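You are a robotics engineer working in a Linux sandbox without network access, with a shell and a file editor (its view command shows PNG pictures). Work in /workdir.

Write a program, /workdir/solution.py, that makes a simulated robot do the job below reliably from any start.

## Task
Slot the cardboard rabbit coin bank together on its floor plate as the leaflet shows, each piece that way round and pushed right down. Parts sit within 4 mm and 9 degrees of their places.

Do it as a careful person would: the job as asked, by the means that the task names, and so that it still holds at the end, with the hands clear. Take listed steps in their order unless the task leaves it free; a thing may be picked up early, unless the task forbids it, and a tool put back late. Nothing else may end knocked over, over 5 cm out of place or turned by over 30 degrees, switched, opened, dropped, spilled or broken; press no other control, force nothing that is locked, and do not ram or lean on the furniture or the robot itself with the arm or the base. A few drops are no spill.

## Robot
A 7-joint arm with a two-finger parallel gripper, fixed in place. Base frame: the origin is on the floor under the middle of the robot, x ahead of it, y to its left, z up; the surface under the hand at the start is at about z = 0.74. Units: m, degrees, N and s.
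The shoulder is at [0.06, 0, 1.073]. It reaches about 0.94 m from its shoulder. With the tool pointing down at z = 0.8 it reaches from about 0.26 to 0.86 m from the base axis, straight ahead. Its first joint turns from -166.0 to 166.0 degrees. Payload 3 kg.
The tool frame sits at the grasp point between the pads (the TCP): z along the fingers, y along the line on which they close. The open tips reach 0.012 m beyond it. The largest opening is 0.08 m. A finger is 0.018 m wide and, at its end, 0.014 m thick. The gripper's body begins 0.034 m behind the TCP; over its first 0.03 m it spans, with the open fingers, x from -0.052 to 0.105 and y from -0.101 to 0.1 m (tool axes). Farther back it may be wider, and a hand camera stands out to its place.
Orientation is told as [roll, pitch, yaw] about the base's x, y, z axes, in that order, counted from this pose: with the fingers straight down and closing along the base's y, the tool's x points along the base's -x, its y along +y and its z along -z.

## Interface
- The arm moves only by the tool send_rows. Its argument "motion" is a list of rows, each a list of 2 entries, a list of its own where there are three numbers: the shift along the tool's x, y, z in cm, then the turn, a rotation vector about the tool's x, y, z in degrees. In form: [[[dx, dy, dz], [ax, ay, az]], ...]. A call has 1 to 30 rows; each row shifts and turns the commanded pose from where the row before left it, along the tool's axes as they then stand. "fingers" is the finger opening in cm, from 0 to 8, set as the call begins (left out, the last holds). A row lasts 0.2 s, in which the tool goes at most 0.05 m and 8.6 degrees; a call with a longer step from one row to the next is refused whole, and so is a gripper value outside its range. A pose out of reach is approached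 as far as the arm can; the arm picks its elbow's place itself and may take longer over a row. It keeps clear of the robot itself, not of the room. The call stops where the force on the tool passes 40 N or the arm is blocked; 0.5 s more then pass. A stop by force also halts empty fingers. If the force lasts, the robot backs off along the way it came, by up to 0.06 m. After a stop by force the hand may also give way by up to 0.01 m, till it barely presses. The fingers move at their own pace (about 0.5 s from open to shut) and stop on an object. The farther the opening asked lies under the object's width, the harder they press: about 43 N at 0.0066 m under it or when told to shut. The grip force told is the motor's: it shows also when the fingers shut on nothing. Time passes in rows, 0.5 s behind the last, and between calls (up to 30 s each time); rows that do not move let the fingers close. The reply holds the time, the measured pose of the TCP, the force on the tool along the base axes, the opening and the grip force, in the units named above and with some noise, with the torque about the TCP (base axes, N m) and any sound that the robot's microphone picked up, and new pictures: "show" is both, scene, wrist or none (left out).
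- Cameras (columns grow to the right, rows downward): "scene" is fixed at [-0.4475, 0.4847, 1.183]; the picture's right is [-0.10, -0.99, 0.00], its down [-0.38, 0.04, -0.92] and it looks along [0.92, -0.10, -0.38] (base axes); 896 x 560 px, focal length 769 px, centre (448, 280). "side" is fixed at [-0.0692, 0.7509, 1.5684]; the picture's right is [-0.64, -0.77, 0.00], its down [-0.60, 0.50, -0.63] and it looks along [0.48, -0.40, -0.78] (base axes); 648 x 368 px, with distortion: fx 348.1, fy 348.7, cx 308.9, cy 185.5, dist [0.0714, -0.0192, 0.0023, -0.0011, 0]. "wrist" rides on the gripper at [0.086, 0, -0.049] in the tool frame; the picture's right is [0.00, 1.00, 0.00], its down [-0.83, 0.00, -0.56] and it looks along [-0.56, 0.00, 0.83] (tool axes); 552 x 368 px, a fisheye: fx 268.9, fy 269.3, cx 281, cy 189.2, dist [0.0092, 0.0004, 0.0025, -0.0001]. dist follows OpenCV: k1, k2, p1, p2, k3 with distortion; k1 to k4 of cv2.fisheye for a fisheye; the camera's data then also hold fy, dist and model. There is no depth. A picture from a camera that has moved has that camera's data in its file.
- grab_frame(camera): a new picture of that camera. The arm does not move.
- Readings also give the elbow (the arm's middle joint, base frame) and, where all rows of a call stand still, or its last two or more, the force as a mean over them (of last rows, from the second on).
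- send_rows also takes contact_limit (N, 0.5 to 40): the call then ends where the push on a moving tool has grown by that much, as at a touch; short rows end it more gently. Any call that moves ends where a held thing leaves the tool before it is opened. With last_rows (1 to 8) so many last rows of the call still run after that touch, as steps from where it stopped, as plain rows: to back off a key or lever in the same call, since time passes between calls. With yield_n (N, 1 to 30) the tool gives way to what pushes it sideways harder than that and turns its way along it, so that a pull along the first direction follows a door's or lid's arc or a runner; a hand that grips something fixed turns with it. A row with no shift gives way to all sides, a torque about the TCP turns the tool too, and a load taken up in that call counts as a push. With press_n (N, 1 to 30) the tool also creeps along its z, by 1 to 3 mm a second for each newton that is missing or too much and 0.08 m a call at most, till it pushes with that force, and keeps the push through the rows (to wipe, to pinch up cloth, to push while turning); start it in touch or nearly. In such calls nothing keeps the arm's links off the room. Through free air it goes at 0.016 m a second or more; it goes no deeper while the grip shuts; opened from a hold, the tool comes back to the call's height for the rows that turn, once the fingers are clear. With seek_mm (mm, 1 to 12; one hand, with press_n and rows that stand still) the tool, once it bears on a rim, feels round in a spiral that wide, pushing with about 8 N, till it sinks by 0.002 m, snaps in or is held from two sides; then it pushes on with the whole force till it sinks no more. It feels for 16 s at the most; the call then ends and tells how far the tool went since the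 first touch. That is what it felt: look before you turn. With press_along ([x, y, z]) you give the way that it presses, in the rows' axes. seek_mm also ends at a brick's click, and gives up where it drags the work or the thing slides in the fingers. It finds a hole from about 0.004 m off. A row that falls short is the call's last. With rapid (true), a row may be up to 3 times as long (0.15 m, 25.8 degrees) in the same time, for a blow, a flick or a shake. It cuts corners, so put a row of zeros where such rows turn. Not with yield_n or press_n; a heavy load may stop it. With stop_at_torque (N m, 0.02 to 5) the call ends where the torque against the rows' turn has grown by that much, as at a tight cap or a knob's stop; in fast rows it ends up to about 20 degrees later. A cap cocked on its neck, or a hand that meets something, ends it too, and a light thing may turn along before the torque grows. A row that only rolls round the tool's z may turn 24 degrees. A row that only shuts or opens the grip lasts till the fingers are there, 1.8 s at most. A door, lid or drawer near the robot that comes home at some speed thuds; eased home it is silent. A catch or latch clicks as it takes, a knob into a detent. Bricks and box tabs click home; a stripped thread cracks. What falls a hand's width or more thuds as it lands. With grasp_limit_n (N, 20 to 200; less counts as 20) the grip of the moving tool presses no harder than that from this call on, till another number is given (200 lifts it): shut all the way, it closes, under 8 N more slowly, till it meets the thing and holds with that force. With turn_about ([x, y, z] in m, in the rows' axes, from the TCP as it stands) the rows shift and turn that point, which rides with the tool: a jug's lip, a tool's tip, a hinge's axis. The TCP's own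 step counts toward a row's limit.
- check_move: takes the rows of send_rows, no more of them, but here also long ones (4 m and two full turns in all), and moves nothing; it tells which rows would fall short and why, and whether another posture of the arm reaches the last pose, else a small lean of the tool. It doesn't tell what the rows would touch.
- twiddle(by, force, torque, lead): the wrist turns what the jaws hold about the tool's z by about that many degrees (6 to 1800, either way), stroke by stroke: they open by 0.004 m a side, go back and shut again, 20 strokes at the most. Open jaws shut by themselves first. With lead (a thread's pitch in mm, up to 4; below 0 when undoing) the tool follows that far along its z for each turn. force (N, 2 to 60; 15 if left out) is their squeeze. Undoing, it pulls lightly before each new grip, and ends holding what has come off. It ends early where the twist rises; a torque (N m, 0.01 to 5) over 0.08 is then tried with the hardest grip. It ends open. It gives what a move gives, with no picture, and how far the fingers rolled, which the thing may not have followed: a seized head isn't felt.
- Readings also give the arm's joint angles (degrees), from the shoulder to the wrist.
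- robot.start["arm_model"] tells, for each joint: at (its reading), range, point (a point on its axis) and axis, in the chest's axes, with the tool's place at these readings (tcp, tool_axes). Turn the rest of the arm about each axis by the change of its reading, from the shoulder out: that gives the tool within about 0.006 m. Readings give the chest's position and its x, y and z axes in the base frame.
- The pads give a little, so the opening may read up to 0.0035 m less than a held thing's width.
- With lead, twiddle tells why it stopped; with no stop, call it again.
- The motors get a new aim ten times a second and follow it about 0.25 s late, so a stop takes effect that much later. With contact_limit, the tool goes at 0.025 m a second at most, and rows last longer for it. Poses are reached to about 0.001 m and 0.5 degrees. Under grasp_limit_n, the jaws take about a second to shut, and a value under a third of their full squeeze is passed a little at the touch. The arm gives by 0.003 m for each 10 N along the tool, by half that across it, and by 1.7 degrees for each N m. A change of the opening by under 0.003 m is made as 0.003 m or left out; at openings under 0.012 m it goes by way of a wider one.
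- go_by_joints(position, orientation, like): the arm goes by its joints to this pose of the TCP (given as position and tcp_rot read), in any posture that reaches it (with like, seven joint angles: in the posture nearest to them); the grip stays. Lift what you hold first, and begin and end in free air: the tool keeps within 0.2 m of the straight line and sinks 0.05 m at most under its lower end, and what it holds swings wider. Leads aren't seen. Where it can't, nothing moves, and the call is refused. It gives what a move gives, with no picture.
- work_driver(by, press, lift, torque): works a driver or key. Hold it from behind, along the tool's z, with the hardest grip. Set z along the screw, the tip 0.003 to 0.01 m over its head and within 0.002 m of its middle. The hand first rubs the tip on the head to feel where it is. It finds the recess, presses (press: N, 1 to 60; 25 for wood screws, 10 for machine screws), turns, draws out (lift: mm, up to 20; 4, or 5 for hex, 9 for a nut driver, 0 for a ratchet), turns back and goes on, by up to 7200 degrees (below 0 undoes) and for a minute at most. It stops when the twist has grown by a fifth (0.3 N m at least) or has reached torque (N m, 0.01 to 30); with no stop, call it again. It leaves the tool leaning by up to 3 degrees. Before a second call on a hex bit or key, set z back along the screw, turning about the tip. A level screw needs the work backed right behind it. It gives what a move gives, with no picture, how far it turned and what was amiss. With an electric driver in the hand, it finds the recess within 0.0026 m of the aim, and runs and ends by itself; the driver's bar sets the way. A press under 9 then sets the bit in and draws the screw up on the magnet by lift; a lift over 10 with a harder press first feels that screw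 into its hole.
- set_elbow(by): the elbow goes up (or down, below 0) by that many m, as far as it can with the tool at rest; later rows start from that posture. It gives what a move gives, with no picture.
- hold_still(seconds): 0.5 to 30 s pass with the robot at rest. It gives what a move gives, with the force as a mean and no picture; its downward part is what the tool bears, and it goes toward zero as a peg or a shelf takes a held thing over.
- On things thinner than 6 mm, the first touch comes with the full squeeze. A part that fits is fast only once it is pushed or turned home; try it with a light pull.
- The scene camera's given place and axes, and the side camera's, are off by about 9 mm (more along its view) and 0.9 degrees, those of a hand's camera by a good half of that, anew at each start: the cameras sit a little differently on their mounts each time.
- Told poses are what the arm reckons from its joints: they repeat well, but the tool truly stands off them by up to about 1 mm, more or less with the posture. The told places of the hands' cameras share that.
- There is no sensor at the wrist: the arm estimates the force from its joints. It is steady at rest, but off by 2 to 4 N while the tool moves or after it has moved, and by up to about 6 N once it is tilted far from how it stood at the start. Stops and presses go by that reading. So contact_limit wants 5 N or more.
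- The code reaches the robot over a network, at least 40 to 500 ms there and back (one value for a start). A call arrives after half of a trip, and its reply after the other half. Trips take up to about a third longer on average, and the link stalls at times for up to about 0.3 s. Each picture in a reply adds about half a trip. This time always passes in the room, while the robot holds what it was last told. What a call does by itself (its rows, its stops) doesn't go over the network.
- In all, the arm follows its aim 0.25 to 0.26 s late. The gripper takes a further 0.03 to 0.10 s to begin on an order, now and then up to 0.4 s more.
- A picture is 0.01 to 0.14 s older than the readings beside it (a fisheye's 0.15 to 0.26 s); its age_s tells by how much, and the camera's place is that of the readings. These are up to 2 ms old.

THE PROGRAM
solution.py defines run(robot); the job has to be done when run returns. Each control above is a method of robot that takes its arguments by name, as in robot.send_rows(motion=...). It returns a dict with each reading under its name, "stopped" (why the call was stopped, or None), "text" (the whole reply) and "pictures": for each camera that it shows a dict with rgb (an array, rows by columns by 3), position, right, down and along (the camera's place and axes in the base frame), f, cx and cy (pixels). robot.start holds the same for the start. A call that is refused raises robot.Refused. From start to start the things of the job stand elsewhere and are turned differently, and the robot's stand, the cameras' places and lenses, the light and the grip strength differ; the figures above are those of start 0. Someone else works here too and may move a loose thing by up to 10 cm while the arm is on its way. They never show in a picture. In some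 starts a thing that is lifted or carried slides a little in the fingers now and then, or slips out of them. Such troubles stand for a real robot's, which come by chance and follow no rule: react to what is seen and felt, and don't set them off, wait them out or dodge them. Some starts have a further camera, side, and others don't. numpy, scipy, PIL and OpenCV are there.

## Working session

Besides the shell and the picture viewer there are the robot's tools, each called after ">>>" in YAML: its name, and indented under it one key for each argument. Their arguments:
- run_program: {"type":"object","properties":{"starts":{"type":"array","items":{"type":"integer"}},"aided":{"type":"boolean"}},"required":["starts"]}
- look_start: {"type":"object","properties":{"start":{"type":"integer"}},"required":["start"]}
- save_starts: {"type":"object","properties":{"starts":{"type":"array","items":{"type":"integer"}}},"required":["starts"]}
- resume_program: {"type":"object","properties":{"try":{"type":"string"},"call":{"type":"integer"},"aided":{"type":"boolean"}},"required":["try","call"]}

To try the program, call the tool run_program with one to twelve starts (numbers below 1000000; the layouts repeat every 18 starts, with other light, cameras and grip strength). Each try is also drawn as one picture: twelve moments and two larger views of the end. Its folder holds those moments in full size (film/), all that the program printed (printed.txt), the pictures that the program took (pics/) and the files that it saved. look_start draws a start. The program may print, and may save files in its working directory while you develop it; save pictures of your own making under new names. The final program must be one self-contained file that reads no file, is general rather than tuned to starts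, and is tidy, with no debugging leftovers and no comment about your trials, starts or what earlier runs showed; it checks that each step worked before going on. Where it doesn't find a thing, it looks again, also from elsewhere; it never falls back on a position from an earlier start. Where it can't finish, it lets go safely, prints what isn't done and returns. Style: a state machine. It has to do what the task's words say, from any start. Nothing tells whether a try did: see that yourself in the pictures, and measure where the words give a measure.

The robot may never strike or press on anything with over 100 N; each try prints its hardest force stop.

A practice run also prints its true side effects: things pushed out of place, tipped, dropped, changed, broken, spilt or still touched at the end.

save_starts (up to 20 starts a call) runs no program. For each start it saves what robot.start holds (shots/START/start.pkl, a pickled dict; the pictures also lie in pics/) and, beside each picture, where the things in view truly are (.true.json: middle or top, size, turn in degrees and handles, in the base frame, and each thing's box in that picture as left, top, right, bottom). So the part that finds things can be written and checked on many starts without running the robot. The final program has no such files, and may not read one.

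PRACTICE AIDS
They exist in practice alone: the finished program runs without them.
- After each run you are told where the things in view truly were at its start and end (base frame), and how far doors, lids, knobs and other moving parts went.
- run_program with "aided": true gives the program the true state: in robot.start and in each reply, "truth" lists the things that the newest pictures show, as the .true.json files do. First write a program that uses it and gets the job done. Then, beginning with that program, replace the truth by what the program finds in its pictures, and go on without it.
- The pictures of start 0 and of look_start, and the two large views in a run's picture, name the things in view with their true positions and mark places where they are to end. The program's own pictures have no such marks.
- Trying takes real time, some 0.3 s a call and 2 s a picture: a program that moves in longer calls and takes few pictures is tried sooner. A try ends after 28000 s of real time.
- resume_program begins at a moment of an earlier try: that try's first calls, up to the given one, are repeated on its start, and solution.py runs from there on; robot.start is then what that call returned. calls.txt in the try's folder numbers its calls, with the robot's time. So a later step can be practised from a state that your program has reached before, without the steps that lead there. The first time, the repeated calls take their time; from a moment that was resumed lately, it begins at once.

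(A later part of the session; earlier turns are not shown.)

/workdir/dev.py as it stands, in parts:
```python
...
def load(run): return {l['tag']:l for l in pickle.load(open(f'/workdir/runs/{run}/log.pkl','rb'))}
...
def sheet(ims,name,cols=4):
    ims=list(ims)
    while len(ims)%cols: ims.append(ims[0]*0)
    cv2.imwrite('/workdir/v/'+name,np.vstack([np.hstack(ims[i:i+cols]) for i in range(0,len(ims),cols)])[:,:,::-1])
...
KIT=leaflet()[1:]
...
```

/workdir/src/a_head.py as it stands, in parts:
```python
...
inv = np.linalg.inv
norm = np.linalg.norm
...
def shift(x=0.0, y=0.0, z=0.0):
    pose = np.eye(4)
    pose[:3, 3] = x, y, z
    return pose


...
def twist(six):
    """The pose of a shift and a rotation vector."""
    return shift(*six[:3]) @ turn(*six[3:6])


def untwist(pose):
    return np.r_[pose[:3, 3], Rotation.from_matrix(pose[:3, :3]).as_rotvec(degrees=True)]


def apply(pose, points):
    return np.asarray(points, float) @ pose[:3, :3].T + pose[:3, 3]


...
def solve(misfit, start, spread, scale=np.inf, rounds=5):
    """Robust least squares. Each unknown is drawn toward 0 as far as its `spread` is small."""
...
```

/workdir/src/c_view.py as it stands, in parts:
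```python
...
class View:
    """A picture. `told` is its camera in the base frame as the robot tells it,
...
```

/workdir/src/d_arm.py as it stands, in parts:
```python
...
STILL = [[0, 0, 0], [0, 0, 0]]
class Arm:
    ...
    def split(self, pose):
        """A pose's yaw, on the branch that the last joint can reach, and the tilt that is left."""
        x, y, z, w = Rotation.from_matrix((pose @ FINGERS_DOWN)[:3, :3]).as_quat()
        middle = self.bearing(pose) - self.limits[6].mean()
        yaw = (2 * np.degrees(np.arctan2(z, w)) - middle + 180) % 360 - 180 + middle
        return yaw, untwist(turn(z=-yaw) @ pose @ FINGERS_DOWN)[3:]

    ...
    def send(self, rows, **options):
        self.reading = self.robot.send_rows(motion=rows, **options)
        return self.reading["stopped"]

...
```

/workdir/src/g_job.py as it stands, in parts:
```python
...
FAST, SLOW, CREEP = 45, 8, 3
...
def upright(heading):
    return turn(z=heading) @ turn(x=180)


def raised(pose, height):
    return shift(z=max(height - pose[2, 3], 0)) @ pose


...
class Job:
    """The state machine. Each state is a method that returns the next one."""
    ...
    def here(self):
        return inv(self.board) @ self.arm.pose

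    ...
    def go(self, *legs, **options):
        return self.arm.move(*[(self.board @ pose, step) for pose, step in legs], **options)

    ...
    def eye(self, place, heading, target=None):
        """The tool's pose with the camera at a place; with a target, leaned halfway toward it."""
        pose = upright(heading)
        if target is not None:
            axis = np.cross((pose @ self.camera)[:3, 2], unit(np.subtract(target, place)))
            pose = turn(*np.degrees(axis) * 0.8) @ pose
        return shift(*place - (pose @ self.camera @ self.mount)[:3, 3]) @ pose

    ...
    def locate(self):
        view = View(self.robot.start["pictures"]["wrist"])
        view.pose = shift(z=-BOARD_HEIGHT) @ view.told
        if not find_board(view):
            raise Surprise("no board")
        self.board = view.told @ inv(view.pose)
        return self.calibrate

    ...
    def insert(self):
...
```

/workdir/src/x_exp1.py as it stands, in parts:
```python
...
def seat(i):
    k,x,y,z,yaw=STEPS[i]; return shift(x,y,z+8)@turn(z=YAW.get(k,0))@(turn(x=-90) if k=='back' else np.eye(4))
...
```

```bash
cd /workdir && cat > t_slip.py <<'EOF'
from dev import *
import sys
for run in sys.argv[1:]:
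    L=pickle.load(open(f'/workdir/runs/{run}/log.pkl','rb')); print(run)
    prev=None
    for l in L:
        i=int(l['tag'].split()[0]); st=l['tag'].split()[1]
        if i<0 or not l['truth']: continue
        def held(l):
            c=[(norm(1000*np.array(t['centre'])-l['tool'][:3,3]),t) for t in l['truth'] if 'centre' in t]
            return min(c,key=lambda a:a[0])[1] if c else None
        if st.startswith('grasp') and l['opening']<KIT[i].kind.span+2: prev=l
        if st.startswith(('carry','after')) and prev is not None and l['hold'] is not None:
            name=held(prev)['name']
            def get(l):
                c=[t for t in l['truth'] if t['name']==name]
                if not c: return None
                t=min(c,key=lambda t:norm(1000*np.array(t['centre'])-l['tool'][:3,3])); return apply(inv(l['tool']),1000*np.array(t['centre'])),t
            a,b=get(prev),get(l)
            if b is None: print(l['tag'],name,'not shown'); continue
            print('%-12s %-20s'%(l['tag'],name),'in tool',a[0].round(1),'slip',(b[0]-a[0]).round(1),'tilt',a[1].get('tilt'),b[1].get('tilt'),'pred-vs-fit',untwist(l['pose']@inv(l['pred']))[3:].round(2),(l['pose']-l['pred'])[:3,3].round(1))
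EOF
python t_slip.py 007_start1 007_start6; python - <<'EOF'
import pickle
L=pickle.load(open('/workdir/runs/007_start1/log.pkl','rb'))
print(L[12]['tag'],L[12]['truth'][0])
EOF
grep -n -A40 "== insert far foot" runs/007_start6/log.txt | cut -c1-200 | head -60
```

```text
007_start1
0 carry0     rabbit flank         in tool [ 6.9  0.5 31.7] slip [-0.7 -0.3 -0.4] tilt 0 0 pred-vs-fit [ 0.03  0.02 -0.02] [ 0.3 -0.1  0. ]
1 carry0     rabbit flank         in tool [ 7.4 -0.6 28.8] slip [-0.   1.   0.3] tilt 1 0 pred-vs-fit [ 0.05 -0.03 -0.03] [-0.   0.3  1.1]
2 carry0     rabbit chest         in tool [-1.2 -0.2 45.8] slip [-0.   0.5  0.5] tilt 0 0 pred-vs-fit [-0.17 -0.17 -0.02] [-0.8 -0.1  0.5]
3 carry0     rabbit rump          in tool [ 1.3 -0.4 40.6] slip [0.2 0.3 0.2] tilt 0 0 pred-vs-fit [-0.17 -0.13 -0.05] [-0.5 -0.2  0.7]
4 carry0     slotted rabbit back  in tool [-22.1   0.4   8.6] slip [ 0.3 -0.2  4.3] tilt 1 19 pred-vs-fit [ 0.6  -0.6   0.02] [-0.5  1.4  6.5]
4 after0     slotted rabbit back  in tool [-22.1   0.4   8.6] slip [-0.5  0.3 -1.2] tilt 1 14 pred-vs-fit [-0.45  0.44 -0.09] [ 1.9  0.1 -3.4]
4 after1     slotted rabbit back  in tool [-22.1   0.4   8.6] slip [ 0.2 -0.5 -1.3] tilt 1 5 pred-vs-fit [-0.21  0.21  0.45] [-0.4 -0.1 -0.3]
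4 carry1     slotted rabbit back  in tool [-22.4   0.2  11. ] slip [ 0.  -0.4 -0.4] tilt 0 1 pred-vs-fit [ 0.29 -0.   -0.  ] [0.5 0.7 0.2]
5 carry0     rabbit tail          in tool [-0.4  0.3 19.9] slip [ 0.1 -0.5  0.3] tilt 1 1 pred-vs-fit [0.01 0.03 0.02] [0.8 0.5 0.8]
6 carry0     hind foot            in tool [-1.2 -0.2 11. ] slip [-0.2  0.3  0. ] tilt 1 1 pred-vs-fit [0.1  0.   0.03] [-0.2 -0.2 -0.4]
7 carry0     hind foot            in tool [ 0.6  0.2 12.1] slip [-0.4  0.5 -0.3] tilt 1 1 pred-vs-fit [0.26 0.13 0.09] [ 0.  -0.  -0.5]
8 carry0     front paw            in tool [14.4  0.1 12. ] slip [ 0.4 -0.   0.6] tilt 1 0 pred-vs-fit [ 0.15  0.04 -0.03] [-0.6 -0.1  0.1]
9 carry0     front paw            in tool [15.6 -0.3 11. ] slip [-0.1  0.9  0.3] tilt 1 1 pred-vs-fit [-0.    0.08 -0.03] [-0.2  0.4  0.1]
10 carry0    rabbit carrot        in tool [17.7  0.2 20.9] slip [-1.1  0.4  0.1] tilt 2 1 pred-vs-fit [ 0.07 -0.2  -0.39] [-0.8  0.4  0.5]
11 carry0    rabbit muzzle        in tool [-18.3  -0.6  33.8] slip [-0.3 -0.1 -0.2] tilt 1 0 pred-vs-fit [-0.02  0.03  0.02] [0.1 0.6 0.2]
12 carry0    rabbit face          in tool [ 0.8 -0.7 32.1] slip [0.7 1.3 0.1] tilt 0 1 pred-vs-fit [-0.13 -0.14 -0.06] [-0.3 -0.5  0.2]
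13 carry0    whisker piece        in tool [ 0.1 -0.2 11.3] slip [ 0.2 -0.3  0.8] tilt 0 2 pred-vs-fit [-0.02  0.14  0.06] [-1.5 -0.1  1.5]
14 carry0    rabbit ear           in tool [-1.6  0.1 33. ] slip [-0.5 -0.2  0.1] tilt 14 2 pred-vs-fit [-0.06  0.01  0.07] [-1.2  0.5  0.4]
15 carry0    rabbit ear           in tool [-2.2 -0.4 32.7] slip [-0.3  0.6 -0.4] tilt 14 2 pred-vs-fit [0.07 0.07 0.01] [-0.6  0.   0.8]
007_start6
0 carry0     rabbit flank         in tool [ 6.8 -0.5 36.2] slip [ 0.1  0.3 -0.1] tilt 1 0 pred-vs-fit [-0.02 -0.01  0.02] [-0.2 -0.3  0.7]
1 carry0     rabbit flank         in tool [ 7.  -0.1 37.5] slip [-0.2 -0.2 -0.5] tilt 1 0 pred-vs-fit [0.09 0.04 0.01] [-0.5 -1.5  0.6]
2 carry0     rabbit chest         in tool [ 0.2  0.6 49.6] slip [-0.3 -0.1 -0.1] tilt 0 0 pred-vs-fit [-0.01 -0.17 -0.03] [-0.9  1.1  0.8]
3 carry0     rabbit rump          in tool [-0.2  0.6 44.7] slip [-0.6 -0.7 -0.4] tilt 0 0 pred-vs-fit [-0.02 -0.15 -0.02] [-0.6  1.1  0.1]
4 carry0     slotted rabbit back  in tool [-22.5   0.4  11.7] slip [ 1.1 -0.7  0.5] tilt 1 1 pred-vs-fit [0.16 0.14 0.01] [1.3 2.1 0. ]
4 after0     slotted rabbit back  in tool [-22.5   0.4  11.7] slip [ 0.7 -0.5 -1.8] tilt 1 3 pred-vs-fit [-0.08 -0.15  0.41] [-0.8 -0.6  0.6]
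4 after1     slotted rabbit back  in tool [-22.5   0.4  11.7] slip [ 0.1  0.1 -2.8] tilt 1 5 pred-vs-fit [-0.06 -0.01 -0.49] [-0.3 -1.4 -1. ]
4 carry1     slotted rabbit back  in tool [-23.1  -0.2  11.7] slip [0.4 0.6 0. ] tilt 2 2 pred-vs-fit [0.14 0.12 0.02] [ 0.6  1.6 -0.3]
5 carry0     rabbit tail          in tool [-0.1 -0.1 22.8] slip [-0.  -0.5 -0.1] tilt 1 1 pred-vs-fit [-0.02  0.08  0.  ] [ 1.4 -0.5 -0.3]
6 carry0     hind foot            in tool [ 1.3  0.5 13.9] slip [-0.7 -0.6  0.3] tilt 0 1 pred-vs-fit [ 0.17 -0.03  0.08] [-0.  -0.6  1. ]
6 after0     hind foot            in tool [ 1.3  0.5 13.9] slip [-0.1 -0.8 -0.3] tilt 0 17 pred-vs-fit [-0.03  0.1  -0.12] [-0.6 -1.1 -1. ]
6 after1     hind foot            in tool [ 1.3  0.5 13.9] slip [ 0.1 -0.7 -0.3] tilt 0 2 pred-vs-fit [-0.06 -0.05  0.11] [-0.3  1.6  0.5]
6 carry1     hind foot            in tool [-0.1  0.1 16.1] slip [-0.  -0.4  0.4] tilt 1 1 pred-vs-fit [ 0.18 -0.03 -0.03] [ 0.9 -0.3  0.8]
7 carry0     hind foot            in tool [ 0.4 -0.6 15.6] slip [-0.1  0.5  0.2] tilt 2 2 pred-vs-fit [ 0.03 -0.03  0.03] [ 0.9 -1.   0.3]
8 carry0     front paw            in tool [15.8  0.8 14.2] slip [ 0.  -0.1 -0.1] tilt 0 1 pred-vs-fit [ 0.12  0.06 -0.01] [1.1 2.  0.2]
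9 carry0     front paw            in tool [16.6  0.5 13.5] slip [-0.2 -0.9  0.8] tilt 1 0 pred-vs-fit [0.06 0.07 0.01] [0.6 2.1 0.2]
10 carry0    rabbit carrot        in tool [16.9 -0.1 24.3] slip [-0.  -0.2  0. ] tilt 3 3 pred-vs-fit [0.02 0.04 0.02] [ 2.2 -2.2 -0.1]
11 carry0    rabbit muzzle        in tool [-17.8   0.1  36.8] slip [-0.  -0.3  0.5] tilt 1 0 pred-vs-fit [0.03 0.03 0.01] [ 0.2 -0.5  0.1]
12 carry0    rabbit face          in tool [ 0.4 -0.7 37.2] slip [ 0.1 -0.5  0.2] tilt 1 2 pred-vs-fit [-0.03 -0.17 -0.07] [-0.  -1.4  1.2]
13 carry0    whisker piece        in tool [-1.1  0.2 15.9] slip [-0.   0.1 -0.5] tilt 0 1 pred-vs-fit [-0.06 -0.03  0.  ] [0.3 2.  1.2]
14 carry0    rabbit ear           in tool [-2.1 -0.1 37.9] slip [ 0.4 -0.3  0. ] tilt 14 2 pred-vs-fit [ 0.   -0.01  0.08] [0.1 1.7 0.8]
15 carry0    rabbit ear           in tool [-1.5 -0.4 37.5] slip [-0.4  0.7 -0.4] tilt 14 2 pred-vs-fit [-0.01  0.03  0.  ] [0.4 2.2 0.8]
0 verify0 {'name': 'rabbit flank', 'centre': [0.505, 0.498, 0.788], 'size': [0.116, 0.004, 0.081], 'yaw': -45.0, 'tilt': 0, 'foot_top_z': [0.747, 0.828]}
344:== insert far foot
345-   call 1 {'show': 'none'} t 300.5 F [-1.8, -1.6, 0.0] w 0.0033 22.0 j [38.9, 52.3, 22.9, 82.5, -54.3, 66.9, -49.0]  
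346-   call 11 {'show': 'none', 'contact_limit': 10} t 302.8 F [-1.7, -1.3, 0.5] w 0.0033 22.1 j [39.5, 54.3, 22.2, 81.3, -54.7, 66.2, -48.5] STOP stopped in row 8: the force on the tool changed by as
347-   insert [  7.3  -1.1 -12.6   0.3   0.6   0.2] 14.56
348-   call 1 {'show': 'none'} t 303.7 F [-1.9, -0.5, -0.8] w 0.0033 22.1 j [38.8, 53.8, 22.7, 81.8, -54.1, 66.0, -49.2]  
349-   call 1 {'show': 'none'} t 304.5 F [-1.8, -0.5, -0.9] w 0.0033 22.1 j [38.9, 53.8, 22.7, 81.8, -54.1, 66.0, -49.2]  
350-   call 7 {'show': 'none', 'contact_limit': 10} t 306.0 F [-1.6, -0.3, -0.3] w 0.0033 21.9 j [39.2, 54.1, 22.4, 81.5, -54.2, 66.0, -49.0] STOP stopped in row 4: the force on the tool changed by as
351-   insert [  8.1   0.1 -12.7  -0.   -0.    0.1] 15.06
352-   call 1 {'show': 'none'} t 306.8 F [-1.6, -0.8, -1.3] w 0.0033 21.9 j [39.1, 53.9, 22.5, 81.7, -54.1, 66.1, -49.0]  
353-   call 1 {'show': 'none'} t 307.7 F [-0.1, 0.8, -1.2] w 0.0033 22.1 j [39.1, 53.6, 22.5, 82.1, -54.2, 65.9, -48.8]  
354-   call 7 {'show': 'none', 'contact_limit': 10} t 309.1 F [-1.3, 0.3, 1.0] w 0.0033 21.9 j [39.3, 54.0, 22.3, 81.8, -54.1, 65.9, -48.8] STOP stopped in row 4: the force on the tool changed by as m
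355-   insert [  7.   -0.  -13.1  -0.   -0.    0.1] 14.86
356-   call 1 {'show': 'none'} t 310.1 F [-1.9, 0.3, -0.7] w 0.0033 21.1 j [39.0, 53.6, 22.4, 82.2, -54.1, 65.9, -48.9]  
357-   call 1 {'show': 'none'} t 310.9 F [-2.6, -1.1, -0.7] w 0.0033 21.9 j [39.0, 53.6, 22.4, 82.0, -54.0, 66.0, -49.1]  
358-   call 7 {'show': 'none', 'contact_limit': 10} t 312.4 F [-2.0, 0.2, 1.7] w 0.0033 21.9 j [39.1, 53.9, 22.2, 81.9, -54.1, 65.7, -49.0] STOP stopped in row 4: the force on the tool changed by as m
359-   insert [  7.7   0.3 -12.6   0.1  -0.    0.1] 14.76
360-   call 1 {'show': 'none'} t 313.4 F [-2.1, -1.3, -0.2] w 0.0033 22.4 j [39.1, 53.6, 22.2, 82.0, -54.0, 65.9, -49.1]  
361-   call 1 {'show': 'none'} t 314.3 F [-1.2, -1.8, -0.2] w 0.0033 21.9 j [39.4, 53.7, 22.3, 81.7, -53.9, 66.1, -49.0]  
362-   call 7 {'show': 'none', 'contact_limit': 10} t 315.8 F [-0.9, -1.6, -0.2] w 0.0033 21.3 j [39.4, 54.2, 22.1, 81.4, -53.8, 66.0, -49.0] STOP stopped in row 4: the force on the tool changed by as
363-   insert [  7.6   0.  -11.8  -0.1  -0.1   0.1] 14.06
364-   call 1 {'show': 'none'} t 316.6 F [-1.0, -1.5, -0.8] w 0.0033 22.0 j [39.4, 53.6, 22.3, 81.9, -53.9, 65.9, -49.3]  
365-   call 1 {'show': 'none'} t 317.5 F [-1.5, -0.9, -0.9] w 0.0033 21.6 j [39.4, 53.9, 22.2, 81.4, -53.9, 66.0, -49.6]  
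366-   call 7 {'show': 'none', 'contact_limit': 10} t 319.1 F [-2.7, -0.7, 0.4] w 0.0033 22.5 j [39.7, 54.3, 21.8, 81.2, -54.2, 65.8, -49.2] STOP stopped in row 5: the force on the tool changed by as 
367-   insert [  6.2  -0.3 -12.3   0.3   0.2  -0.2] 13.76
368-   call 1 {'show': 'none'} t 319.9 F [-3.0, -1.0, -1.0] w 0.0033 21.7 j [39.2, 54.0, 22.2, 81.3, -53.3, 66.0, -49.7]  
369-   call 1 {'show': 'none'} t 320.7 F [-1.6, 0.9, -0.8] w 0.0033 22.5 j [39.0, 53.4, 22.2, 82.2, -53.5, 65.6, -49.4]  
370-   call 7 {'show': 'none', 'contact_limit': 10} t 322.3 F [-0.1, 1.1, 0.3] w 0.0033 22.2 j [39.6, 53.8, 21.8, 81.9, -53.9, 65.8, -49.1] STOP stopped in row 5: the force on the tool changed by as m
371-   insert [  7.5  -0.6 -12.4   0.    0.2  -0.2] 14.46
372-   call 1 {'show': 'none'} t 323.1 F [1.1, 1.0, -0.1] w 0.0033 22.2 j [39.2, 53.4, 22.1, 82.2, -53.4, 65.8, -49.2]  
373-   call 1 {'show': 'none'} t 324.0 F [-2.1, -1.7, 0.4] w 0.0033 22.2 j [39.3, 53.8, 22.0, 81.5, -53.2, 66.2, -49.6]  
374-   call 7 {'show': 'none', 'contact_limit': 10} t 325.5 F [-1.6, -1.1, 2.0] w 0.0033 22.5 j [39.5, 54.2, 21.8, 81.2, -53.3, 66.0, -49.5] STOP stopped in row 5: the force on the tool changed by as 
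375-   insert [  6.9   0.9 -12.9  -0.4  -0.3   0.1] 14.66
376-   call 1 {'show': 'none'} t 326.4 F [-1.5, -0.8, 0.0] w 0.0033 21.6 j [39.5, 53.9, 21.7, 81.5, -53.8, 65.9, -49.6]  
377-   call 1 {'show': 'none'} t 327.2 F [1.3, 0.1, -0.6] w 0.0033 22.2 j [39.7, 53.4, 21.7, 82.2, -53.8, 65.7, -49.1]  
378-   call 7 {'show': 'none', 'contact_limit': 10} t 328.7 F [-1.1, -0.6, 1.0] w 0.0033 22.1 j [39.8, 53.8, 21.6, 82.0, -53.8, 65.5, -49.1] STOP stopped in row 4: the force on the tool changed by as 
379-   insert [  8.   -0.5 -12.    0.2   0.2  -0.2] 14.36
380-   call 1 {'show': 'none'} t 329.6 F [0.6, -0.4, -0.9] w 0.0033 21.7 j [39.6, 53.5, 21.8, 82.0, -53.2, 65.8, -49.2]  
381-   call 1 {'show': 'none'} t 330.4 F [-1.2, 0.7, -1.2] w 0.0033 21.6 j [39.3, 53.2, 21.8, 82.5, -53.4, 65.3, -49.2]  
382-   call 7 {'show': 'none', 'contact_limit': 10} t 331.9 F [-0.5, 1.3, -0.1] w 0.0033 21.7 j [39.6, 53.6, 21.5, 82.2, -53.7, 65.2, -49.0] STOP stopped in row 4: the force on the tool changed by as 
383-   insert [  7.   -0.5 -12.6   0.1  -0.    0.1] 14.46
384-   call 1 {'show': 'none'} t 332.7 F [-1.2, 2.6, -0.8] w 0.0033 21.9 j [39.4, 53.0, 21.6, 82.9, -53.7, 64.9, -48.9]  
--
412:== insert far foot
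413-   call 1 {'show': 'none'} t 364.3 F [-0.9, -2.2, 0.8] w 0.003 22.2 j [39.4, 51.3, 21.8, 83.1, -51.9, 65.8, -50.4]  
414-   call 11 {'show': 'none', 'contact_limit': 10} t 367.1 F [-1.7, -3.5, 6.1] w 0.003 22.5 j [40.2, 54.7, 20.7, 81.4, -52.9, 64.1, -49.3]  
415-   insert [ 0.7 -0.6 -1.4  0.  -0.2  0.1] 1.54
416-== release far foot
417-   call 1 {'show': 'none'} t 367.9 F [-0.8, -1.3, 4.5] w 0.003 22.5 j [40.1, 54.6, 20.7, 81.6, -52.9, 63.9, -49.2]  
418-   call 1 {'show': 'none', 'fingers': 0.85} t 369.3 F [-1.5, -2.4, 1.1] w 0.0079 0.0 j [40.2, 54.9, 20.6, 81.3, -52.9, 64.1, -49.3]  
419-   call 4 {'show': 'none'} t 370.8 F [-1.5, -2.2, -1.2] w 0.0079 0.0 j [38.5, 52.0, 23.0, 82.7, -52.9, 66.4, -50.1]  
420-== verify far foot
421-   call 17 {'show': 'wrist'} t 374.8 F [-1.0, -0.5, -0.4] w 0.0079 0.0 j [17.8, 20.7, 22.8, 119.0, -11.4, 42.6, 3.3]  
422-   pic 6 verify0 off aim [-0.8 -0.7 -0.3 -0.1  0.1  0.3]
423-   call 7 {'show': 'wrist'} t 377.0 F [-0.4, -0.6, -0.4] w 0.0079 0.2 j [33.7, 24.0, 26.7, 114.9, -14.8, 44.7, 24.3]  
424-   pic 6 verify1 off aim [-0.6 -0.3 -0.7 -0.   0.2  0.1]
425-   verify far flank [ 0.1 -0.1 -0.   0.1 -0.   0.5] 0.72
426-   verify near flank [-0.1 -0.1  0.2  0.7 -0.5 -0.7] 0.8
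427-   verify chest [ 0.   0.1 -0.3  0.3 -0.  -1. ] 0.79
428-   verify rump [-0.   0.2 -0.3 -0.3 -0.2  0.2] 0.86
429-   verify back [ 0.  -0.6 -1.2  2.9 -0.2 -0.6] 0.83
```

```bash
cd /workdir && cat > t_cal.py <<'EOF'
from dev import *
import sys
def cal(Ls,w=5):
    told=[View(l['pic']).told for l in Ls]; b0=told[0]@inv(Ls[0]['pose'])
    def misfit(x): return np.concatenate([untwist(inv(b0@twist(x[6:])@l['pose'])@t@twist(x[:6]))*(1,1,1,w,w,w) for l,t in zip(Ls,told)])
    x=solve(misfit,np.zeros(12),100); B=b0@twist(x[6:]); r=misfit(x).reshape(-1,6)
    return x[:6].round(2),untwist(B).round(1),'rms',np.sqrt((r**2).mean(0)).round(2)
for run in sys.argv[1:]:
    L=pickle.load(open(f'/workdir/runs/{run}/log.pkl','rb')); print(run)
    c=[l for l in L if 'calib' in l['tag'] or l['tag'].startswith('cal')]; s=[l for l in L if 'survey' in l['tag']]
    print(' cal   ',*cal(c))
    if s: print(' cal+sv',*cal(c+s)); print(' sv    ',*cal(s))
    e=[l for l in L if l['tag'].split()[0] in('0','1')]
    if e: print(' +0,1  ',*cal(c+s+e))
EOF
python t_cal.py 007_start1 007_start4 007_start6 006_start1 006_start6; grep -n "cal" src/x_exp2.py | head; python - <<'EOF'
import sys; sys.path.insert(0,'/workdir')
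from dev import *
L=load('007_start1')
sheet([L[t]['pic']['rgb'] for t in ('4 grasp0','4 grasp1','4 carry0','4 grasp2','4 grasp3','4 carry1')],'a.png',3)
EOF
```

```text
007_start1
 cal    [ 0.13 -0.17 -6.83  0.51  0.46 -0.26] [481.6 483.6 744.8  -0.    0.1 -45.1] rms [0.26 0.22 0.14 0.1  0.33 0.4 ]
 cal+sv [ 0.12 -0.19 -7.75  0.43  0.37 -0.37] [481.8 483.6 746.   -0.    0.  -45. ] rms [0.44 0.56 0.34 0.61 0.65 0.49]
 sv     [ 0.19 -0.26 -8.22  0.4   0.29 -0.39] [482.  483.6 746.5   0.    0.  -45. ] rms [0.5  0.58 0.38 0.78 0.51 0.63]
 +0,1   [-0.    0.01 -7.75  0.47  0.34 -0.34] [482.1 483.4 746.1  -0.    0.  -45. ] rms [0.36 0.45 0.33 0.51 0.47 0.4 ]
007_start4
 cal    [ 2.43 -0.33 -1.62 -0.06 -0.04  0.  ] [517.7 518.9 748.1   0.   -0.1 -45.1] rms [0.11 0.1  0.29 0.18 0.15 0.24]
 cal+sv [ 2.32 -0.85 -0.94 -0.1   0.02 -0.07] [517.4 519.2 747.5   0.    0.  -45. ] rms [0.36 0.28 0.41 0.43 0.41 0.33]
 sv     [ 2.33 -1.34 -0.31 -0.13  0.02 -0.08] [517.2 519.2 746.9  -0.    0.  -45. ] rms [0.48 0.11 0.32 0.42 0.59 0.29]
 +0,1   [ 2.17 -1.28 -0.32 -0.15 -0.02 -0.05] [517.5 518.9 746.9   0.   -0.  -45. ] rms [0.42 0.4  0.48 0.41 0.42 0.38]
007_start6
 cal    [ -0.84   0.26 -19.39   0.15   0.11   0.05] [516.9 448.6 748.4   0.    0.2 -45.3] rms [0.12 0.21 0.23 0.75 0.24 0.37]
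 cal+sv [ -1.39  -0.31 -19.15   0.07   0.24  -0.28] [516.9 448.7 748.3   0.    0.1 -44.9] rms [0.46 0.55 0.49 0.71 0.55 0.55]
 sv     [ -1.43  -0.78 -18.98   0.03   0.27  -0.37] [517.1 448.5 748.2   0.    0.1 -44.9] rms [0.47 0.26 0.64 0.43 0.67 0.57]
 +0,1   [ -1.63  -0.42 -19.17   0.08   0.22  -0.3 ] [516.9 448.4 748.1   0.    0.1 -44.9] rms [0.44 0.41 0.37 0.52 0.63 0.52]
006_start1
 cal    [ 0.02  0.97 -8.82  0.55  0.33 -0.32] [482.2 483.5 747.4  -0.   -0.  -45. ] rms [0.14 0.08 0.04 0.27 0.05 0.07]
006_start6
 cal    [ -1.65  -0.57 -18.4    0.12   0.18  -0.28] [517.2 448.3 747.3  -0.    0.  -45. ] rms [0.26 0.22 0.09 0.29 0.14 0.06]
24:    def calibrate(s):
27:            s.go(s.eye(t,d,h,l)); v,ok=s.snap('cal%d'%n,True); print(ok,v.note,v.margin,s.arm.reading['joint angles'],s.arm.posture(s.arm.pose),s.arm.reading['time_s'])
50:        x.calibrate()
```

View /workdir/v/a.png

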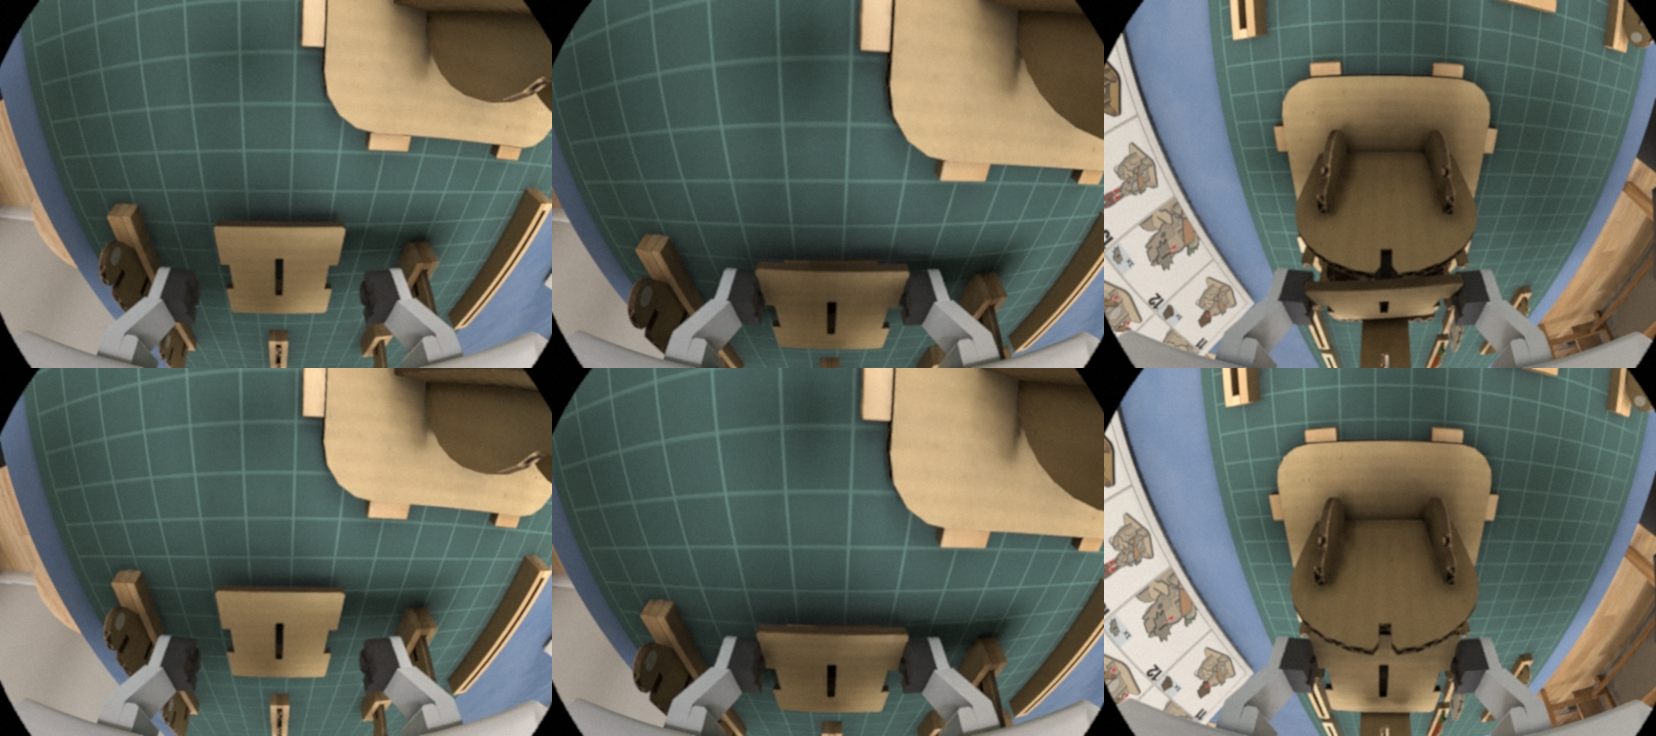

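```bash
cd /workdir && grep -A12 "== inspect back" runs/007_start1/log.txt | cut -c1-220; grep -A8 "== grasp far paw" runs/007_start6/log.txt | cut -c1-220 | head -12; sed -n 20,30p src/x_exp2.py; python - <<'EOF'
import sys; sys.path.insert(0,'/workdir')
from dev import *
for run in ('007_start1','007_start6'):
  L=pickle.load(open(f'/workdir/runs/{run}/log.pkl','rb')); b0=None
  for l in L[8:]:
    B=View(l['pic']).told@l['E']@inv(l['pose'])
    if b0 is None: b0=B
    t=inv(B)@l['tool']
    if l['tag'].split()[0] in '3 4 5 8'.split(): print(l['tag'].ljust(12),untwist(inv(b0)@B).round(2),'at tool',(apply(inv(b0),l['tool'][:3,3])-t[:3,3]).round(1))
EOF
```

```text
== inspect back
   call 13 {'show': 'wrist', 'fingers': 6.95} t 144.9 F [-0.5, -0.1, 0.0] w 0.0697 0.0 j [37.4, 18.4, -0.7, 124.0, 1.2, 37.6, 80.8]  
   pic 4 inspect0 off aim [ 0.3 -0.7  2.3 -0.1  0.4 -0.1]
   inspect [ 0.1 -0.1  0.1 -0.  -0.   0. ] 0.84
== grasp back
   call 6 {'show': 'wrist'} t 147.1 F [0.8, -0.2, 0.2] w 0.0697 0.1 j [35.7, 30.7, -0.7, 122.3, 2.0, 26.8, 78.2]  
   pic 4 grasp0 off aim [-0. -0.  0.  0. -0.  0.]
   call 3 {'show': 'none', 'contact_limit': 10} t 148.9 F [1.4, 0.9, -0.7] w 0.0697 0.1 j [35.6, 34.0, -0.6, 121.2, 2.2, 24.6, 78.0]  
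   call 1 {'show': 'wrist', 'fingers': 0, 'grasp_limit_n': 20} t 150.8 F [1.3, 0.8, -0.8] w 0.0572 15.6 j [35.6, 34.0, -0.6, 121.2, 2.2, 24.6, 78.0]  
   pic 4 grasp1 off aim [-0.2  0.2 -0.1  0.2  0.2 -0.1]
== carry back
   call 30 {'show': 'none'} t 157.8 F [0.4, -1.0, -0.5] w 0.0572 16.0 j [22.7, 29.6, 25.7, 106.5, -17.1, 47.8, -70.1]  
   call 5 {'show': 'both'} t 159.6 F [0.1, 1.6, 2.4] w 0.0576 16.9 j [23.6, 35.9, 25.0, 105.8, -21.1, 43.2, -75.1]  
--
== inspect back
   call 5 {'show': 'wrist', 'fingers': 6.95} t 219.5 F [1.4, -1.3, 1.0] w 0.0694 0.0 j [31.1, 18.0, 5.8, 123.9, -3.5, 38.1, 84.9]  
   pic 4 inspect1 off aim [ 1.3  0.2 -1.7  0.2 -0.3  0.2]
   inspect [-0.5 -0.1 -0.5 -0.   0.3 -0.1] 0.85
== grasp back
   call 5 {'show': 'wrist'} t 221.5 F [1.1, 0.0, 0.9] w 0.0694 0.1 j [30.8, 30.4, 4.0, 122.1, -5.0, 27.8, 83.7]  
   pic 4 grasp2 off aim [ 1.  -0.6 -1.2  0.4 -0.5 -0.1]
   call 4 {'show': 'none', 'contact_limit': 10} t 223.5 F [1.1, -0.9, 0.4] w 0.0694 0.0 j [31.1, 33.8, 3.5, 121.2, -5.3, 25.3, 83.9]  
   call 1 {'show': 'wrist', 'fingers': 0, 'grasp_limit_n': 20} t 225.4 F [1.0, -1.0, 0.3] w 0.0572 16.5 j [31.1, 33.8, 3.5, 121.2, -5.3, 25.3, 83.9]  
   pic 4 grasp3 off aim [ 0.8 -0.6 -1.3  0.5 -0.4 -0.2]
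== carry back
   call 30 {'show': 'none'} t 232.4 F [0.1, -0.5, 0.2] w 0.0572 16.0 j [16.9, 30.7, 32.0, 107.0, -21.4, 48.4, -60.4]  
   call 6 {'show': 'both'} t 234.4 F [0.8, -0.1, -0.5] w 0.0572 16.7 j [17.9, 37.7, 31.5, 105.3, -26.9, 44.9, -71.1]  
== grasp far paw
   call 6 {'show': 'wrist'} t 409.7 F [-0.1, -1.1, 0.1] w 0.0155 0.1 j [-4.1, 24.7, 28.5, 135.1, -30.6, 25.9, -84.5]  
   pic 8 grasp0 off aim [-0.4  1.1 -0.4 -0.2  0.1  0. ]
   call 4 {'show': 'none', 'contact_limit': 10} t 411.4 F [-0.8, -0.4, -0.3] w 0.0155 0.0 j [-1.5, 28.5, 25.0, 133.8, -34.4, 23.5, -81.7]  
   call 1 {'show': 'wrist', 'fingers': 0, 'grasp_limit_n': 200} t 412.3 F [-1.7, -0.9, -0.1] w 0.0053 0.1 j [-1.3, 28.3, 24.9, 133.8, -34.7, 23.0, -81.5] STOP stopped in row 1: the force on the tool passed its limit at 4
   pic 8 grasp1 off aim [-0.  0.  0.  0. -0.  0.]
SURPRISE stopped in row 1: the force on the tool passed its limit at 40 N (the readings are from after the stop); the commanded pose is now the measured one
   call 1 {'show': 'none', 'fingers': 1.55} t 413.5 F [-1.7, -1.0, -0.2] w 0.0152 0.0 j [-1.3, 28.4, 24.9, 133.8, -34.6, 23.1, -81.5]  
   call 6 {'show': 'none'} t 415.3 F [0.2, -1.4, -1.0] w 0.0152 0.0 j [-6.2, 21.6, 31.0, 135.9, -27.7, 27.4, -86.7]  
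--
== grasp far paw
   call 6 {'show': 'wrist'} t 428.1 F [-1.2, 0.2, 0.1] w 0.0152 0.0 j [22.7, 21.3, 4.3, 136.5, -7.2, 22.1, -101.6]  
        return v,ok
    def eye(s,t,d,heading,lean):
        R=turn(z=heading)@turn(y=lean)@turn(x=180); c=(R@s.cam@s.E)
        return shift(*(np.array(t)-c[:3,2]*d-c[:3,3]))@R
    def calibrate(s):
        vs=[]
        for n,(t,d,h,l) in enumerate([((-230,-30,20),290,-30,-5),((-240,-30,20),290,-90,5),((0,-40,0),290,-90,-30),((240,-30,20),290,-90,5),((230,-30,20),290,-150,-5)]):
            s.go(s.eye(t,d,h,l)); v,ok=s.snap('cal%d'%n,True); print(ok,v.note,v.margin,s.arm.reading['joint angles'],s.arm.posture(s.arm.pose),s.arm.reading['time_s'])
            if ok: vs.append(v)
        B0=s.B
        def mis(x): return np.concatenate([untwist(inv(B0@twist(x[6:])@v.pose)@v.told@twist(x[:6]))*(1,1,1,5,5,5) for v in vs])
3 inspect0   [-0.02  0.5  -0.1   0.11 -0.11 -0.17] at tool [-0.5 -0.7  0.3]
3 grasp0     [-0.39 -0.34 -0.23  0.1  -0.1   0.01] at tool [-0.6 -0.5  0.5]
3 grasp1     [-0.59 -0.34  0.26  0.07 -0.06  0.01] at tool [-0.7 -0.4  0.7]
3 carry0     [-0.7   0.54 -0.08  0.24  0.07  0.06] at tool [-0.5 -0.2 -0.1]
3 verify0    [-0.71  0.98 -0.08  0.23  0.12  0.03] at tool [-0.3  0.3 -0.2]
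3 verify1    [-1.3   0.52 -0.23  0.17  0.02  0.05] at tool [-1.2  0.2 -0.5]
4 inspect0   [-0.45  0.58  0.12  0.34 -0.08  0.21] at tool [-0.3  0.2 -0.2]
4 grasp0     [-0.88  0.92 -0.32  0.57 -0.05  0.06] at tool [-0.8  0.6 -1. ]
4 grasp1     [ 0.14  1.22  0.29  0.34 -0.08  0.03] at tool [0.1 1.2 0. ]
4 carry0     [-1.07 -1.83 -5.06 -0.25  0.52  0.01] at tool [-0.1 -1.3 -5.3]
4 after0     [-0.65  0.68 -0.06  0.2   0.07  0.09] at tool [-0.1 -0.2 -0.5]
4 after1     [ 0.77  1.55  0.34  0.41 -0.13 -0.36] at tool [0.1 0.3 0.1]
4 inspect1   [-0.26  1.24  0.12  0.31  0.    0.06] at tool [-0.2  0.6 -0.3]
4 grasp2     [ 0.31  1.15  0.17  0.36 -0.09  0.  ] at tool [ 0.2  0.9 -0.1]
4 grasp3     [ 0.    0.95  0.2   0.34 -0.1   0.02] at tool [-0.   0.9 -0. ]
4 carry1     [-0.48 -0.58  0.04  0.06 -0.09  0.02] at tool [-0.6 -0.7  0.1]
4 verify0    [-0.94  0.25 -0.59  0.14  0.07  0.08] at tool [-0.6 -0.  -0.9]
4 verify1    [-1.55  1.07 -0.45  0.33  0.25  0.13] at tool [-0.6 -0.2 -0.3]
5 inspect0   [ 0.44  1.18 -0.85  0.28 -0.07  0.21] at tool [ 0.1 -0.1 -0.8]
5 grasp0     [ 0.4   0.45 -0.45  0.3  -0.15 -0.05] at tool [ 0.1  0.2 -1.3]
5 grasp1     [-0.11  1.06  0.5   0.34 -0.11  0.01] at tool [-0.2  0.8 -0.3]
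5 carry0     [-0.76  0.53 -0.32  0.33 -0.14 -0.01] at tool [-1.1 -0.3 -0.2]
5 verify0    [-0.66  1.02  0.24  0.15  0.05 -0.11] at tool [-0.6  0.2 -0.1]
5 verify1    [-1.12  0.9  -0.26  0.27  0.19  0.13] at tool [-0.4 -0.1 -0.4]
8 inspect0   [-0.38 -0.68 -0.3   0.11 -0.09 -0.13] at tool [-0.7 -1.3 -0.1]
8 grasp0     [-0.33 -0.91 -0.52  0.1  -0.04  0.03] at tool [-0.3 -0.9 -0.7]
8 grasp1     [-0.67 -0.87 -0.4   0.1  -0.04  0.04] at tool [-0.6 -0.8 -0.6]
8 carry0     [ 0.11 -1.2  -0.38 -0.05 -0.08  0.07] at tool [-0.1 -1.2 -0.5]
8 verify0    [-1.09  1.12 -0.35  0.25  0.12  0.28] at tool [-0.5 -0.3 -0.3]
8 verify1    [-1.89  1.66  0.48  0.61  0.4   0.11] at tool [-0.7  0.1 -0.5]
3 inspect0   [ 0.39  4.43 -0.4   0.23 -0.11 -0.26] at tool [-0.1  2.5 -0. ]
3 grasp0     [-0.33  3.98  0.61  0.26 -0.09 -0.06] at tool [-0.4  3.1  1.5]
3 grasp1     [-0.88  3.77  0.98  0.22 -0.05 -0.03] at tool [-0.9  3.3  1.6]
3 carry0     [-0.88  2.74  0.97  0.24  0.1  -0.  ] at tool [-0.6  2.   0.9]
3 verify0    [-1.6   2.2  -0.35  0.14  0.21  0.13] at tool [-0.9  1.7 -0.3]
3 verify1    [-0.14  3.44  0.03  0.22 -0.05 -0.06] at tool [-0.3  2.7 -0.1]
4 inspect0   [-0.02  3.03  0.58  0.3   0.13  0.1 ] at tool [ 0.5  2.5 -0.1]
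4 grasp0     [ 0.16  3.17  0.49  0.29  0.08 -0.03] at tool [ 0.2  2.8 -0.1]
4 grasp1     [ 0.29  4.12  0.9   0.35  0.04 -0.03] at tool [0.3 3.9 0.3]
4 carry0     [-0.59  1.61  0.58  0.19 -0.1  -0.04] at tool [-0.8  1.3  0.6]
4 after0     [ 0.8   2.65  0.22  0.26  0.05 -0.46] at tool [ 0.1  1.5 -0.3]
4 after1     [0.36 3.73 1.32 0.33 0.06 0.03] at tool [0.4 3.5 0.7]
4 inspect1   [-0.02  3.81  0.69  0.33  0.15 -0.  ] at tool [ 0.4  3.  -0.1]
4 grasp2     [-0.01  3.05 -0.33  0.32  0.07 -0.03] at tool [ 0.   2.7 -0.9]
4 grasp3     [ 0.13  3.88  0.97  0.35  0.05 -0.02] at tool [0.1 3.7 0.3]
4 carry1     [-0.15  1.95  0.98  0.21 -0.06 -0.04] at tool [-0.3  1.6  1. ]
4 verify0    [-0.7   3.18  0.82  0.19  0.09  0.14] at tool [-0.3  2.8  0.5]
4 verify1    [-0.13  1.97  0.13  0.29  0.15  0.  ] at tool [0.3 1.1 0.1]
5 inspect0   [-0.35  2.42  0.23  0.38  0.1   0.08] at tool [-0.1  1.2  0.8]
5 grasp0     [ 1.98  1.48 -0.13  0.16 -0.04 -0.05] at tool [ 1.9  1.4 -0.5]
5 grasp1     [1.6  2.07 0.11 0.22 0.03 0.01] at tool [ 1.6  1.9 -0.1]
5 carry0     [ 0.5   2.62  0.36  0.24 -0.05  0.01] at tool [0.4 2.  0.4]
5 verify0    [ 0.11  3.62  0.11  0.21  0.06 -0.23] at tool [ 0.1  2.4 -0.3]
5 verify1    [-0.93  2.35  0.04  0.24  0.29  0.04] at tool [0.  1.6 0.1]
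8 inspect0   [-0.04  2.34  0.16  0.23 -0.07 -0.16] at tool [-0.3  1.4  0.2]
8 grasp0     [ 0.14  2.33  0.49  0.25 -0.02  0.01] at tool [ 0.1  2.1 -0.2]
8 grasp1     [ 0.14  2.33  0.49  0.25 -0.02  0.01] at tool [ 0.2  2.2 -0.2]
8 after0     [-0.87  2.5   0.51  0.29  0.07  0.31] at tool [ 0.1  1.2 -0.1]
8 inspect1   [-0.7   2.46  0.09  0.25 -0.06  0.01] at tool [-0.9  1.8  0.1]
8 grasp2     [-0.03  1.82 -0.29  0.23 -0.    0.07] at tool [ 0.2  1.8 -0.9]
8 grasp3     [0.38 2.71 0.59 0.28 0.01 0.03] at tool [ 0.5  2.6 -0.2]
8 carry0     [-0.54  0.37  0.45  0.16 -0.05  0.04] at tool [-0.7  0.   0.5]
8 verify0    [-0.56  1.61 -0.26  0.23  0.15  0.26] at tool [ 0.1  0.3 -0.1]
8 verify1    [-1.03  2.28  0.37  0.25  0.06  0.06] at tool [-0.8  1.7  0.1]
```

```bash
cd /workdir && ls runs/007_start4 | head; sed -n 28,34p runs/007_start4/calls.txt | cut -c1-400; cat src/x_exp2.py | sed -n 1,70p
```

```text
calls.txt
film
film.png
log.pkl
log.txt
pics
printed.txt
solution.py
28 72.1 s send_rows
29 73.3 s send_rows
30 74.5 s send_rows
31 75.8 s send_rows
32 77.2 s send_rows
33 81.0 s send_rows
34 85.4 s send_rows

import pickle,time
np.set_printoptions(precision=2,suppress=True,linewidth=200)
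class X:
    def __init__(s,robot):
        s.robot=robot; s.arm=Arm(robot); s.E=np.eye(4); s.log=[]
        v=View(robot.start['pictures']['wrist']); v.pose=shift(z=-747)@v.told
        assert find_board(v); s.B=v.told@inv(v.pose); s.cam=inv(s.arm.pose)@v.told
        s.log.append(dict(tag='start',pic=robot.start['pictures']['wrist'],tool=s.arm.pose,pose=v.pose,ok=True,truth=robot.start.get('truth')))
    def go(s,*H,**kw):
        r=s.arm.move(*[s.B@h for h in H],**kw)
        if r: print('  STOP',r)
        return r
    def here(s): return inv(s.B)@s.arm.pose
    def snap(s,tag,find=False):
        s.arm.send([STILL],show='wrist'); p=s.arm.reading['pictures']['wrist']; v=View(p)
        v.pose=inv(s.B)@v.told@s.E; pred=v.pose
        ok=find_board(v) if find else fit_grid(v)
        s.log.append(dict(tag=tag,pic=p,tool=s.arm.pose,pose=v.pose,pred=pred,ok=ok,E=s.E,joints=s.arm.reading['joint angles'],truth=s.arm.reading.get('truth')))
        return v,ok
    def eye(s,t,d,heading,lean):
        R=turn(z=heading)@turn(y=lean)@turn(x=180); c=(R@s.cam@s.E)
        return shift(*(np.array(t)-c[:3,2]*d-c[:3,3]))@R
    def calibrate(s):
        vs=[]
        for n,(t,d,h,l) in enumerate([((-230,-30,20),290,-30,-5),((-240,-30,20),290,-90,5),((0,-40,0),290,-90,-30),((240,-30,20),290,-90,5),((230,-30,20),290,-150,-5)]):
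            s.go(s.eye(t,d,h,l)); v,ok=s.snap('cal%d'%n,True); print(ok,v.note,v.margin,s.arm.reading['joint angles'],s.arm.posture(s.arm.pose),s.arm.reading['time_s'])
            if ok: vs.append(v)
        B0=s.B
        def mis(x): return np.concatenate([untwist(inv(B0@twist(x[6:])@v.pose)@v.told@twist(x[:6]))*(1,1,1,5,5,5) for v in vs])
        x=solve(mis,np.zeros(12),100); s.E=twist(x[:6]); s.B=B0@twist(x[6:]); print('E',x[:6],'B',untwist(s.B)); print(abs(mis(x).reshape(-1,6)).max(0))
    def joints(s,H):
        goal=s.B@H; q,room=s.arm.posture(goal); t=s.arm.reading['time_s']
        s.arm.reading=s.robot.go_by_joints(position=(goal[:3,3]/1000).tolist(),orientation=Rotation.from_matrix((goal@FINGERS_DOWN)[:3,:3]).as_euler('xyz',degrees=True).tolist(),like=q.tolist())
        s.arm.aim=goal; print('joints',q,s.arm.reading['joint angles'],s.arm.reading['time_s']-t,gap(goal,s.arm.pose))
    def drag(s,y0,y1,lean):
        R=turn(z=-90)@turn(y=lean)@turn(x=180)
        print('room',s.arm.posture(s.B@shift(0,y0,10)@R))
        s.go(shift(0,y0,200)@R,shift(0,y0,40)@R,fingers=8); s.snap('pre')
        r=s.go(shift(0,y0,0)@R,step=2,contact_limit=6); z=s.here()[2,3]; print('touch z',z,s.arm.reading['wrist_force'])
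        s.go(shift(0,y0,z+1.5)@R)
        for k in range(1,5):
            s.go(shift(0,y0+(y1-y0)*k/4,z+1.5)@R,step=3); print(s.here()[:3,3],np.array(s.arm.reading['wrist_force'])@s.B[:3,:3])
        s.go(shift(0,y1+np.sign(y0-y1)*6,z+1.5)@R,shift(0,y1+np.sign(y0-y1)*6,200)@R)
        s.go(s.eye((0,-40,0),290,-90,-30)); v,ok=s.snap('dragged',True); Bn=v.told@s.E@inv(v.pose); print(ok,untwist(inv(s.B)@Bn),s.arm.reading['time_s']); s.B=Bn
def run(robot):
    x=X(robot)
    try:
        print(time.time())
        x.calibrate()
        x.joints(x.eye((0,-40,0),290,-90,-30))
        if x.B[:3,3]@x.B[:3,1]>700:
            x.drag(135,80,15)
            x.drag(-225,-172,0)
        print(time.time())
    finally:
        pickle.dump(x.log,open('log.pkl','wb'))
```

```bash
cd /workdir && cat > src/x_exp3.py <<'EOF'

import pickle
np.set_printoptions(precision=2,suppress=True,linewidth=200)
def run(robot):
    j=Job(robot); j.locate(); arm=j.arm; log=[]
    cmd=[j.aim]
    def goto(tag,*P,still=0,**o):
        rows=[]
        for p in P:
            six=untwist(inv(cmd[0])@p); rows.append([(six[:3]/10).tolist(),six[3:].tolist()]); cmd[0]=p
        arm.send(rows+[STILL]*still,**o); arm.aim=j.board@cmd[0]
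        log.append((tag,cmd[0],j.here,arm.reading['wrist_force'],arm.reading['joint angles'],arm.reading['time_s']))
    def far(tag,p,via):
        a=arm.aim; j.go((raised(j.aim,200),FAST),(shift(*via)@raised(p,200),FAST),(raised(p,200),FAST),(p,25)); arm.aim=j.board@p; cmd[0]=p
        log.append((tag,p,j.here,arm.reading['wrist_force'],arm.reading['joint angles'],arm.reading['time_s']))
    try:
        K={p.name:p for p in j.pieces}
        T={n:shift(z=90)@K[n].seat@K[n].kind.grips[0] for n in ('far foot','chest','near paw')}
        P=T['far foot']; far('arrive',P,(0,0,0))
        for k in range(3): goto('settle',P)
        for ax in range(3):
            for d in [.4,.8,1.2,1.6,2,1.6,1.2,.8,.4,0,-.4,-.8,-1.2,-.8,-.4,0]: goto('hyst%d'%ax,shift(*np.eye(3)[ax]*d)@P)
        for n,P in T.items():
            for via in ((60,0,0),(-60,0,0)):
                for mode in ('plain','spiral','wiggle'):
                    far(n+' '+mode+' arrive',P,via); goto(n+' '+mode+' still',P)
                    if mode=='spiral':
                        goto(n+' '+mode+' spiral',*[shift(r*np.cos(k*np.pi/2),r*np.sin(k*np.pi/2))@P for k,r in enumerate(np.linspace(2,0,13))])
                    for h in (6,12,18):
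                        if mode=='wiggle': goto(n+' '+mode+' %d'%h,*[shift(r*np.cos(k*np.pi/2),r*np.sin(k*np.pi/2),6-h-(k+1)*0.75)@P for k,r in enumerate([1,1,1,1,.7,.7,.4,0])])
                        else: goto(n+' '+mode+' %d'%h,*[shift(z=6-h-k*2)@P for k in (1,2,3)])
        print(repr(arm.reading['text'])); print({k:v for k,v in arm.reading.items() if k not in('text','pictures','truth')})
        P=shift(-300,80,250)@upright(0); far('reach',P,(0,0,0))
        goto('short',*[shift(-20*k,25*k,0)@P for k in range(1,9)]); print(repr(arm.reading['text']),arm.reading['stopped'],j.here[:3,3])
        goto('short2',cmd[0]); print(repr(arm.reading['text'][-300:]),j.here[:3,3])
        goto('short3',shift(20,-25,0)@cmd[0]); print(repr(arm.reading['text'][-300:]),j.here[:3,3])
    finally: pickle.dump(log,open('log.pkl','wb'))
EOF
cat src/a_head.py src/b_parts.py src/c_view.py src/d_arm.py src/e_fit.py src/f_find.py src/g_job.py src/x_exp3.py > solution.py && python -c "import solution"
```

```text
(no output)
```

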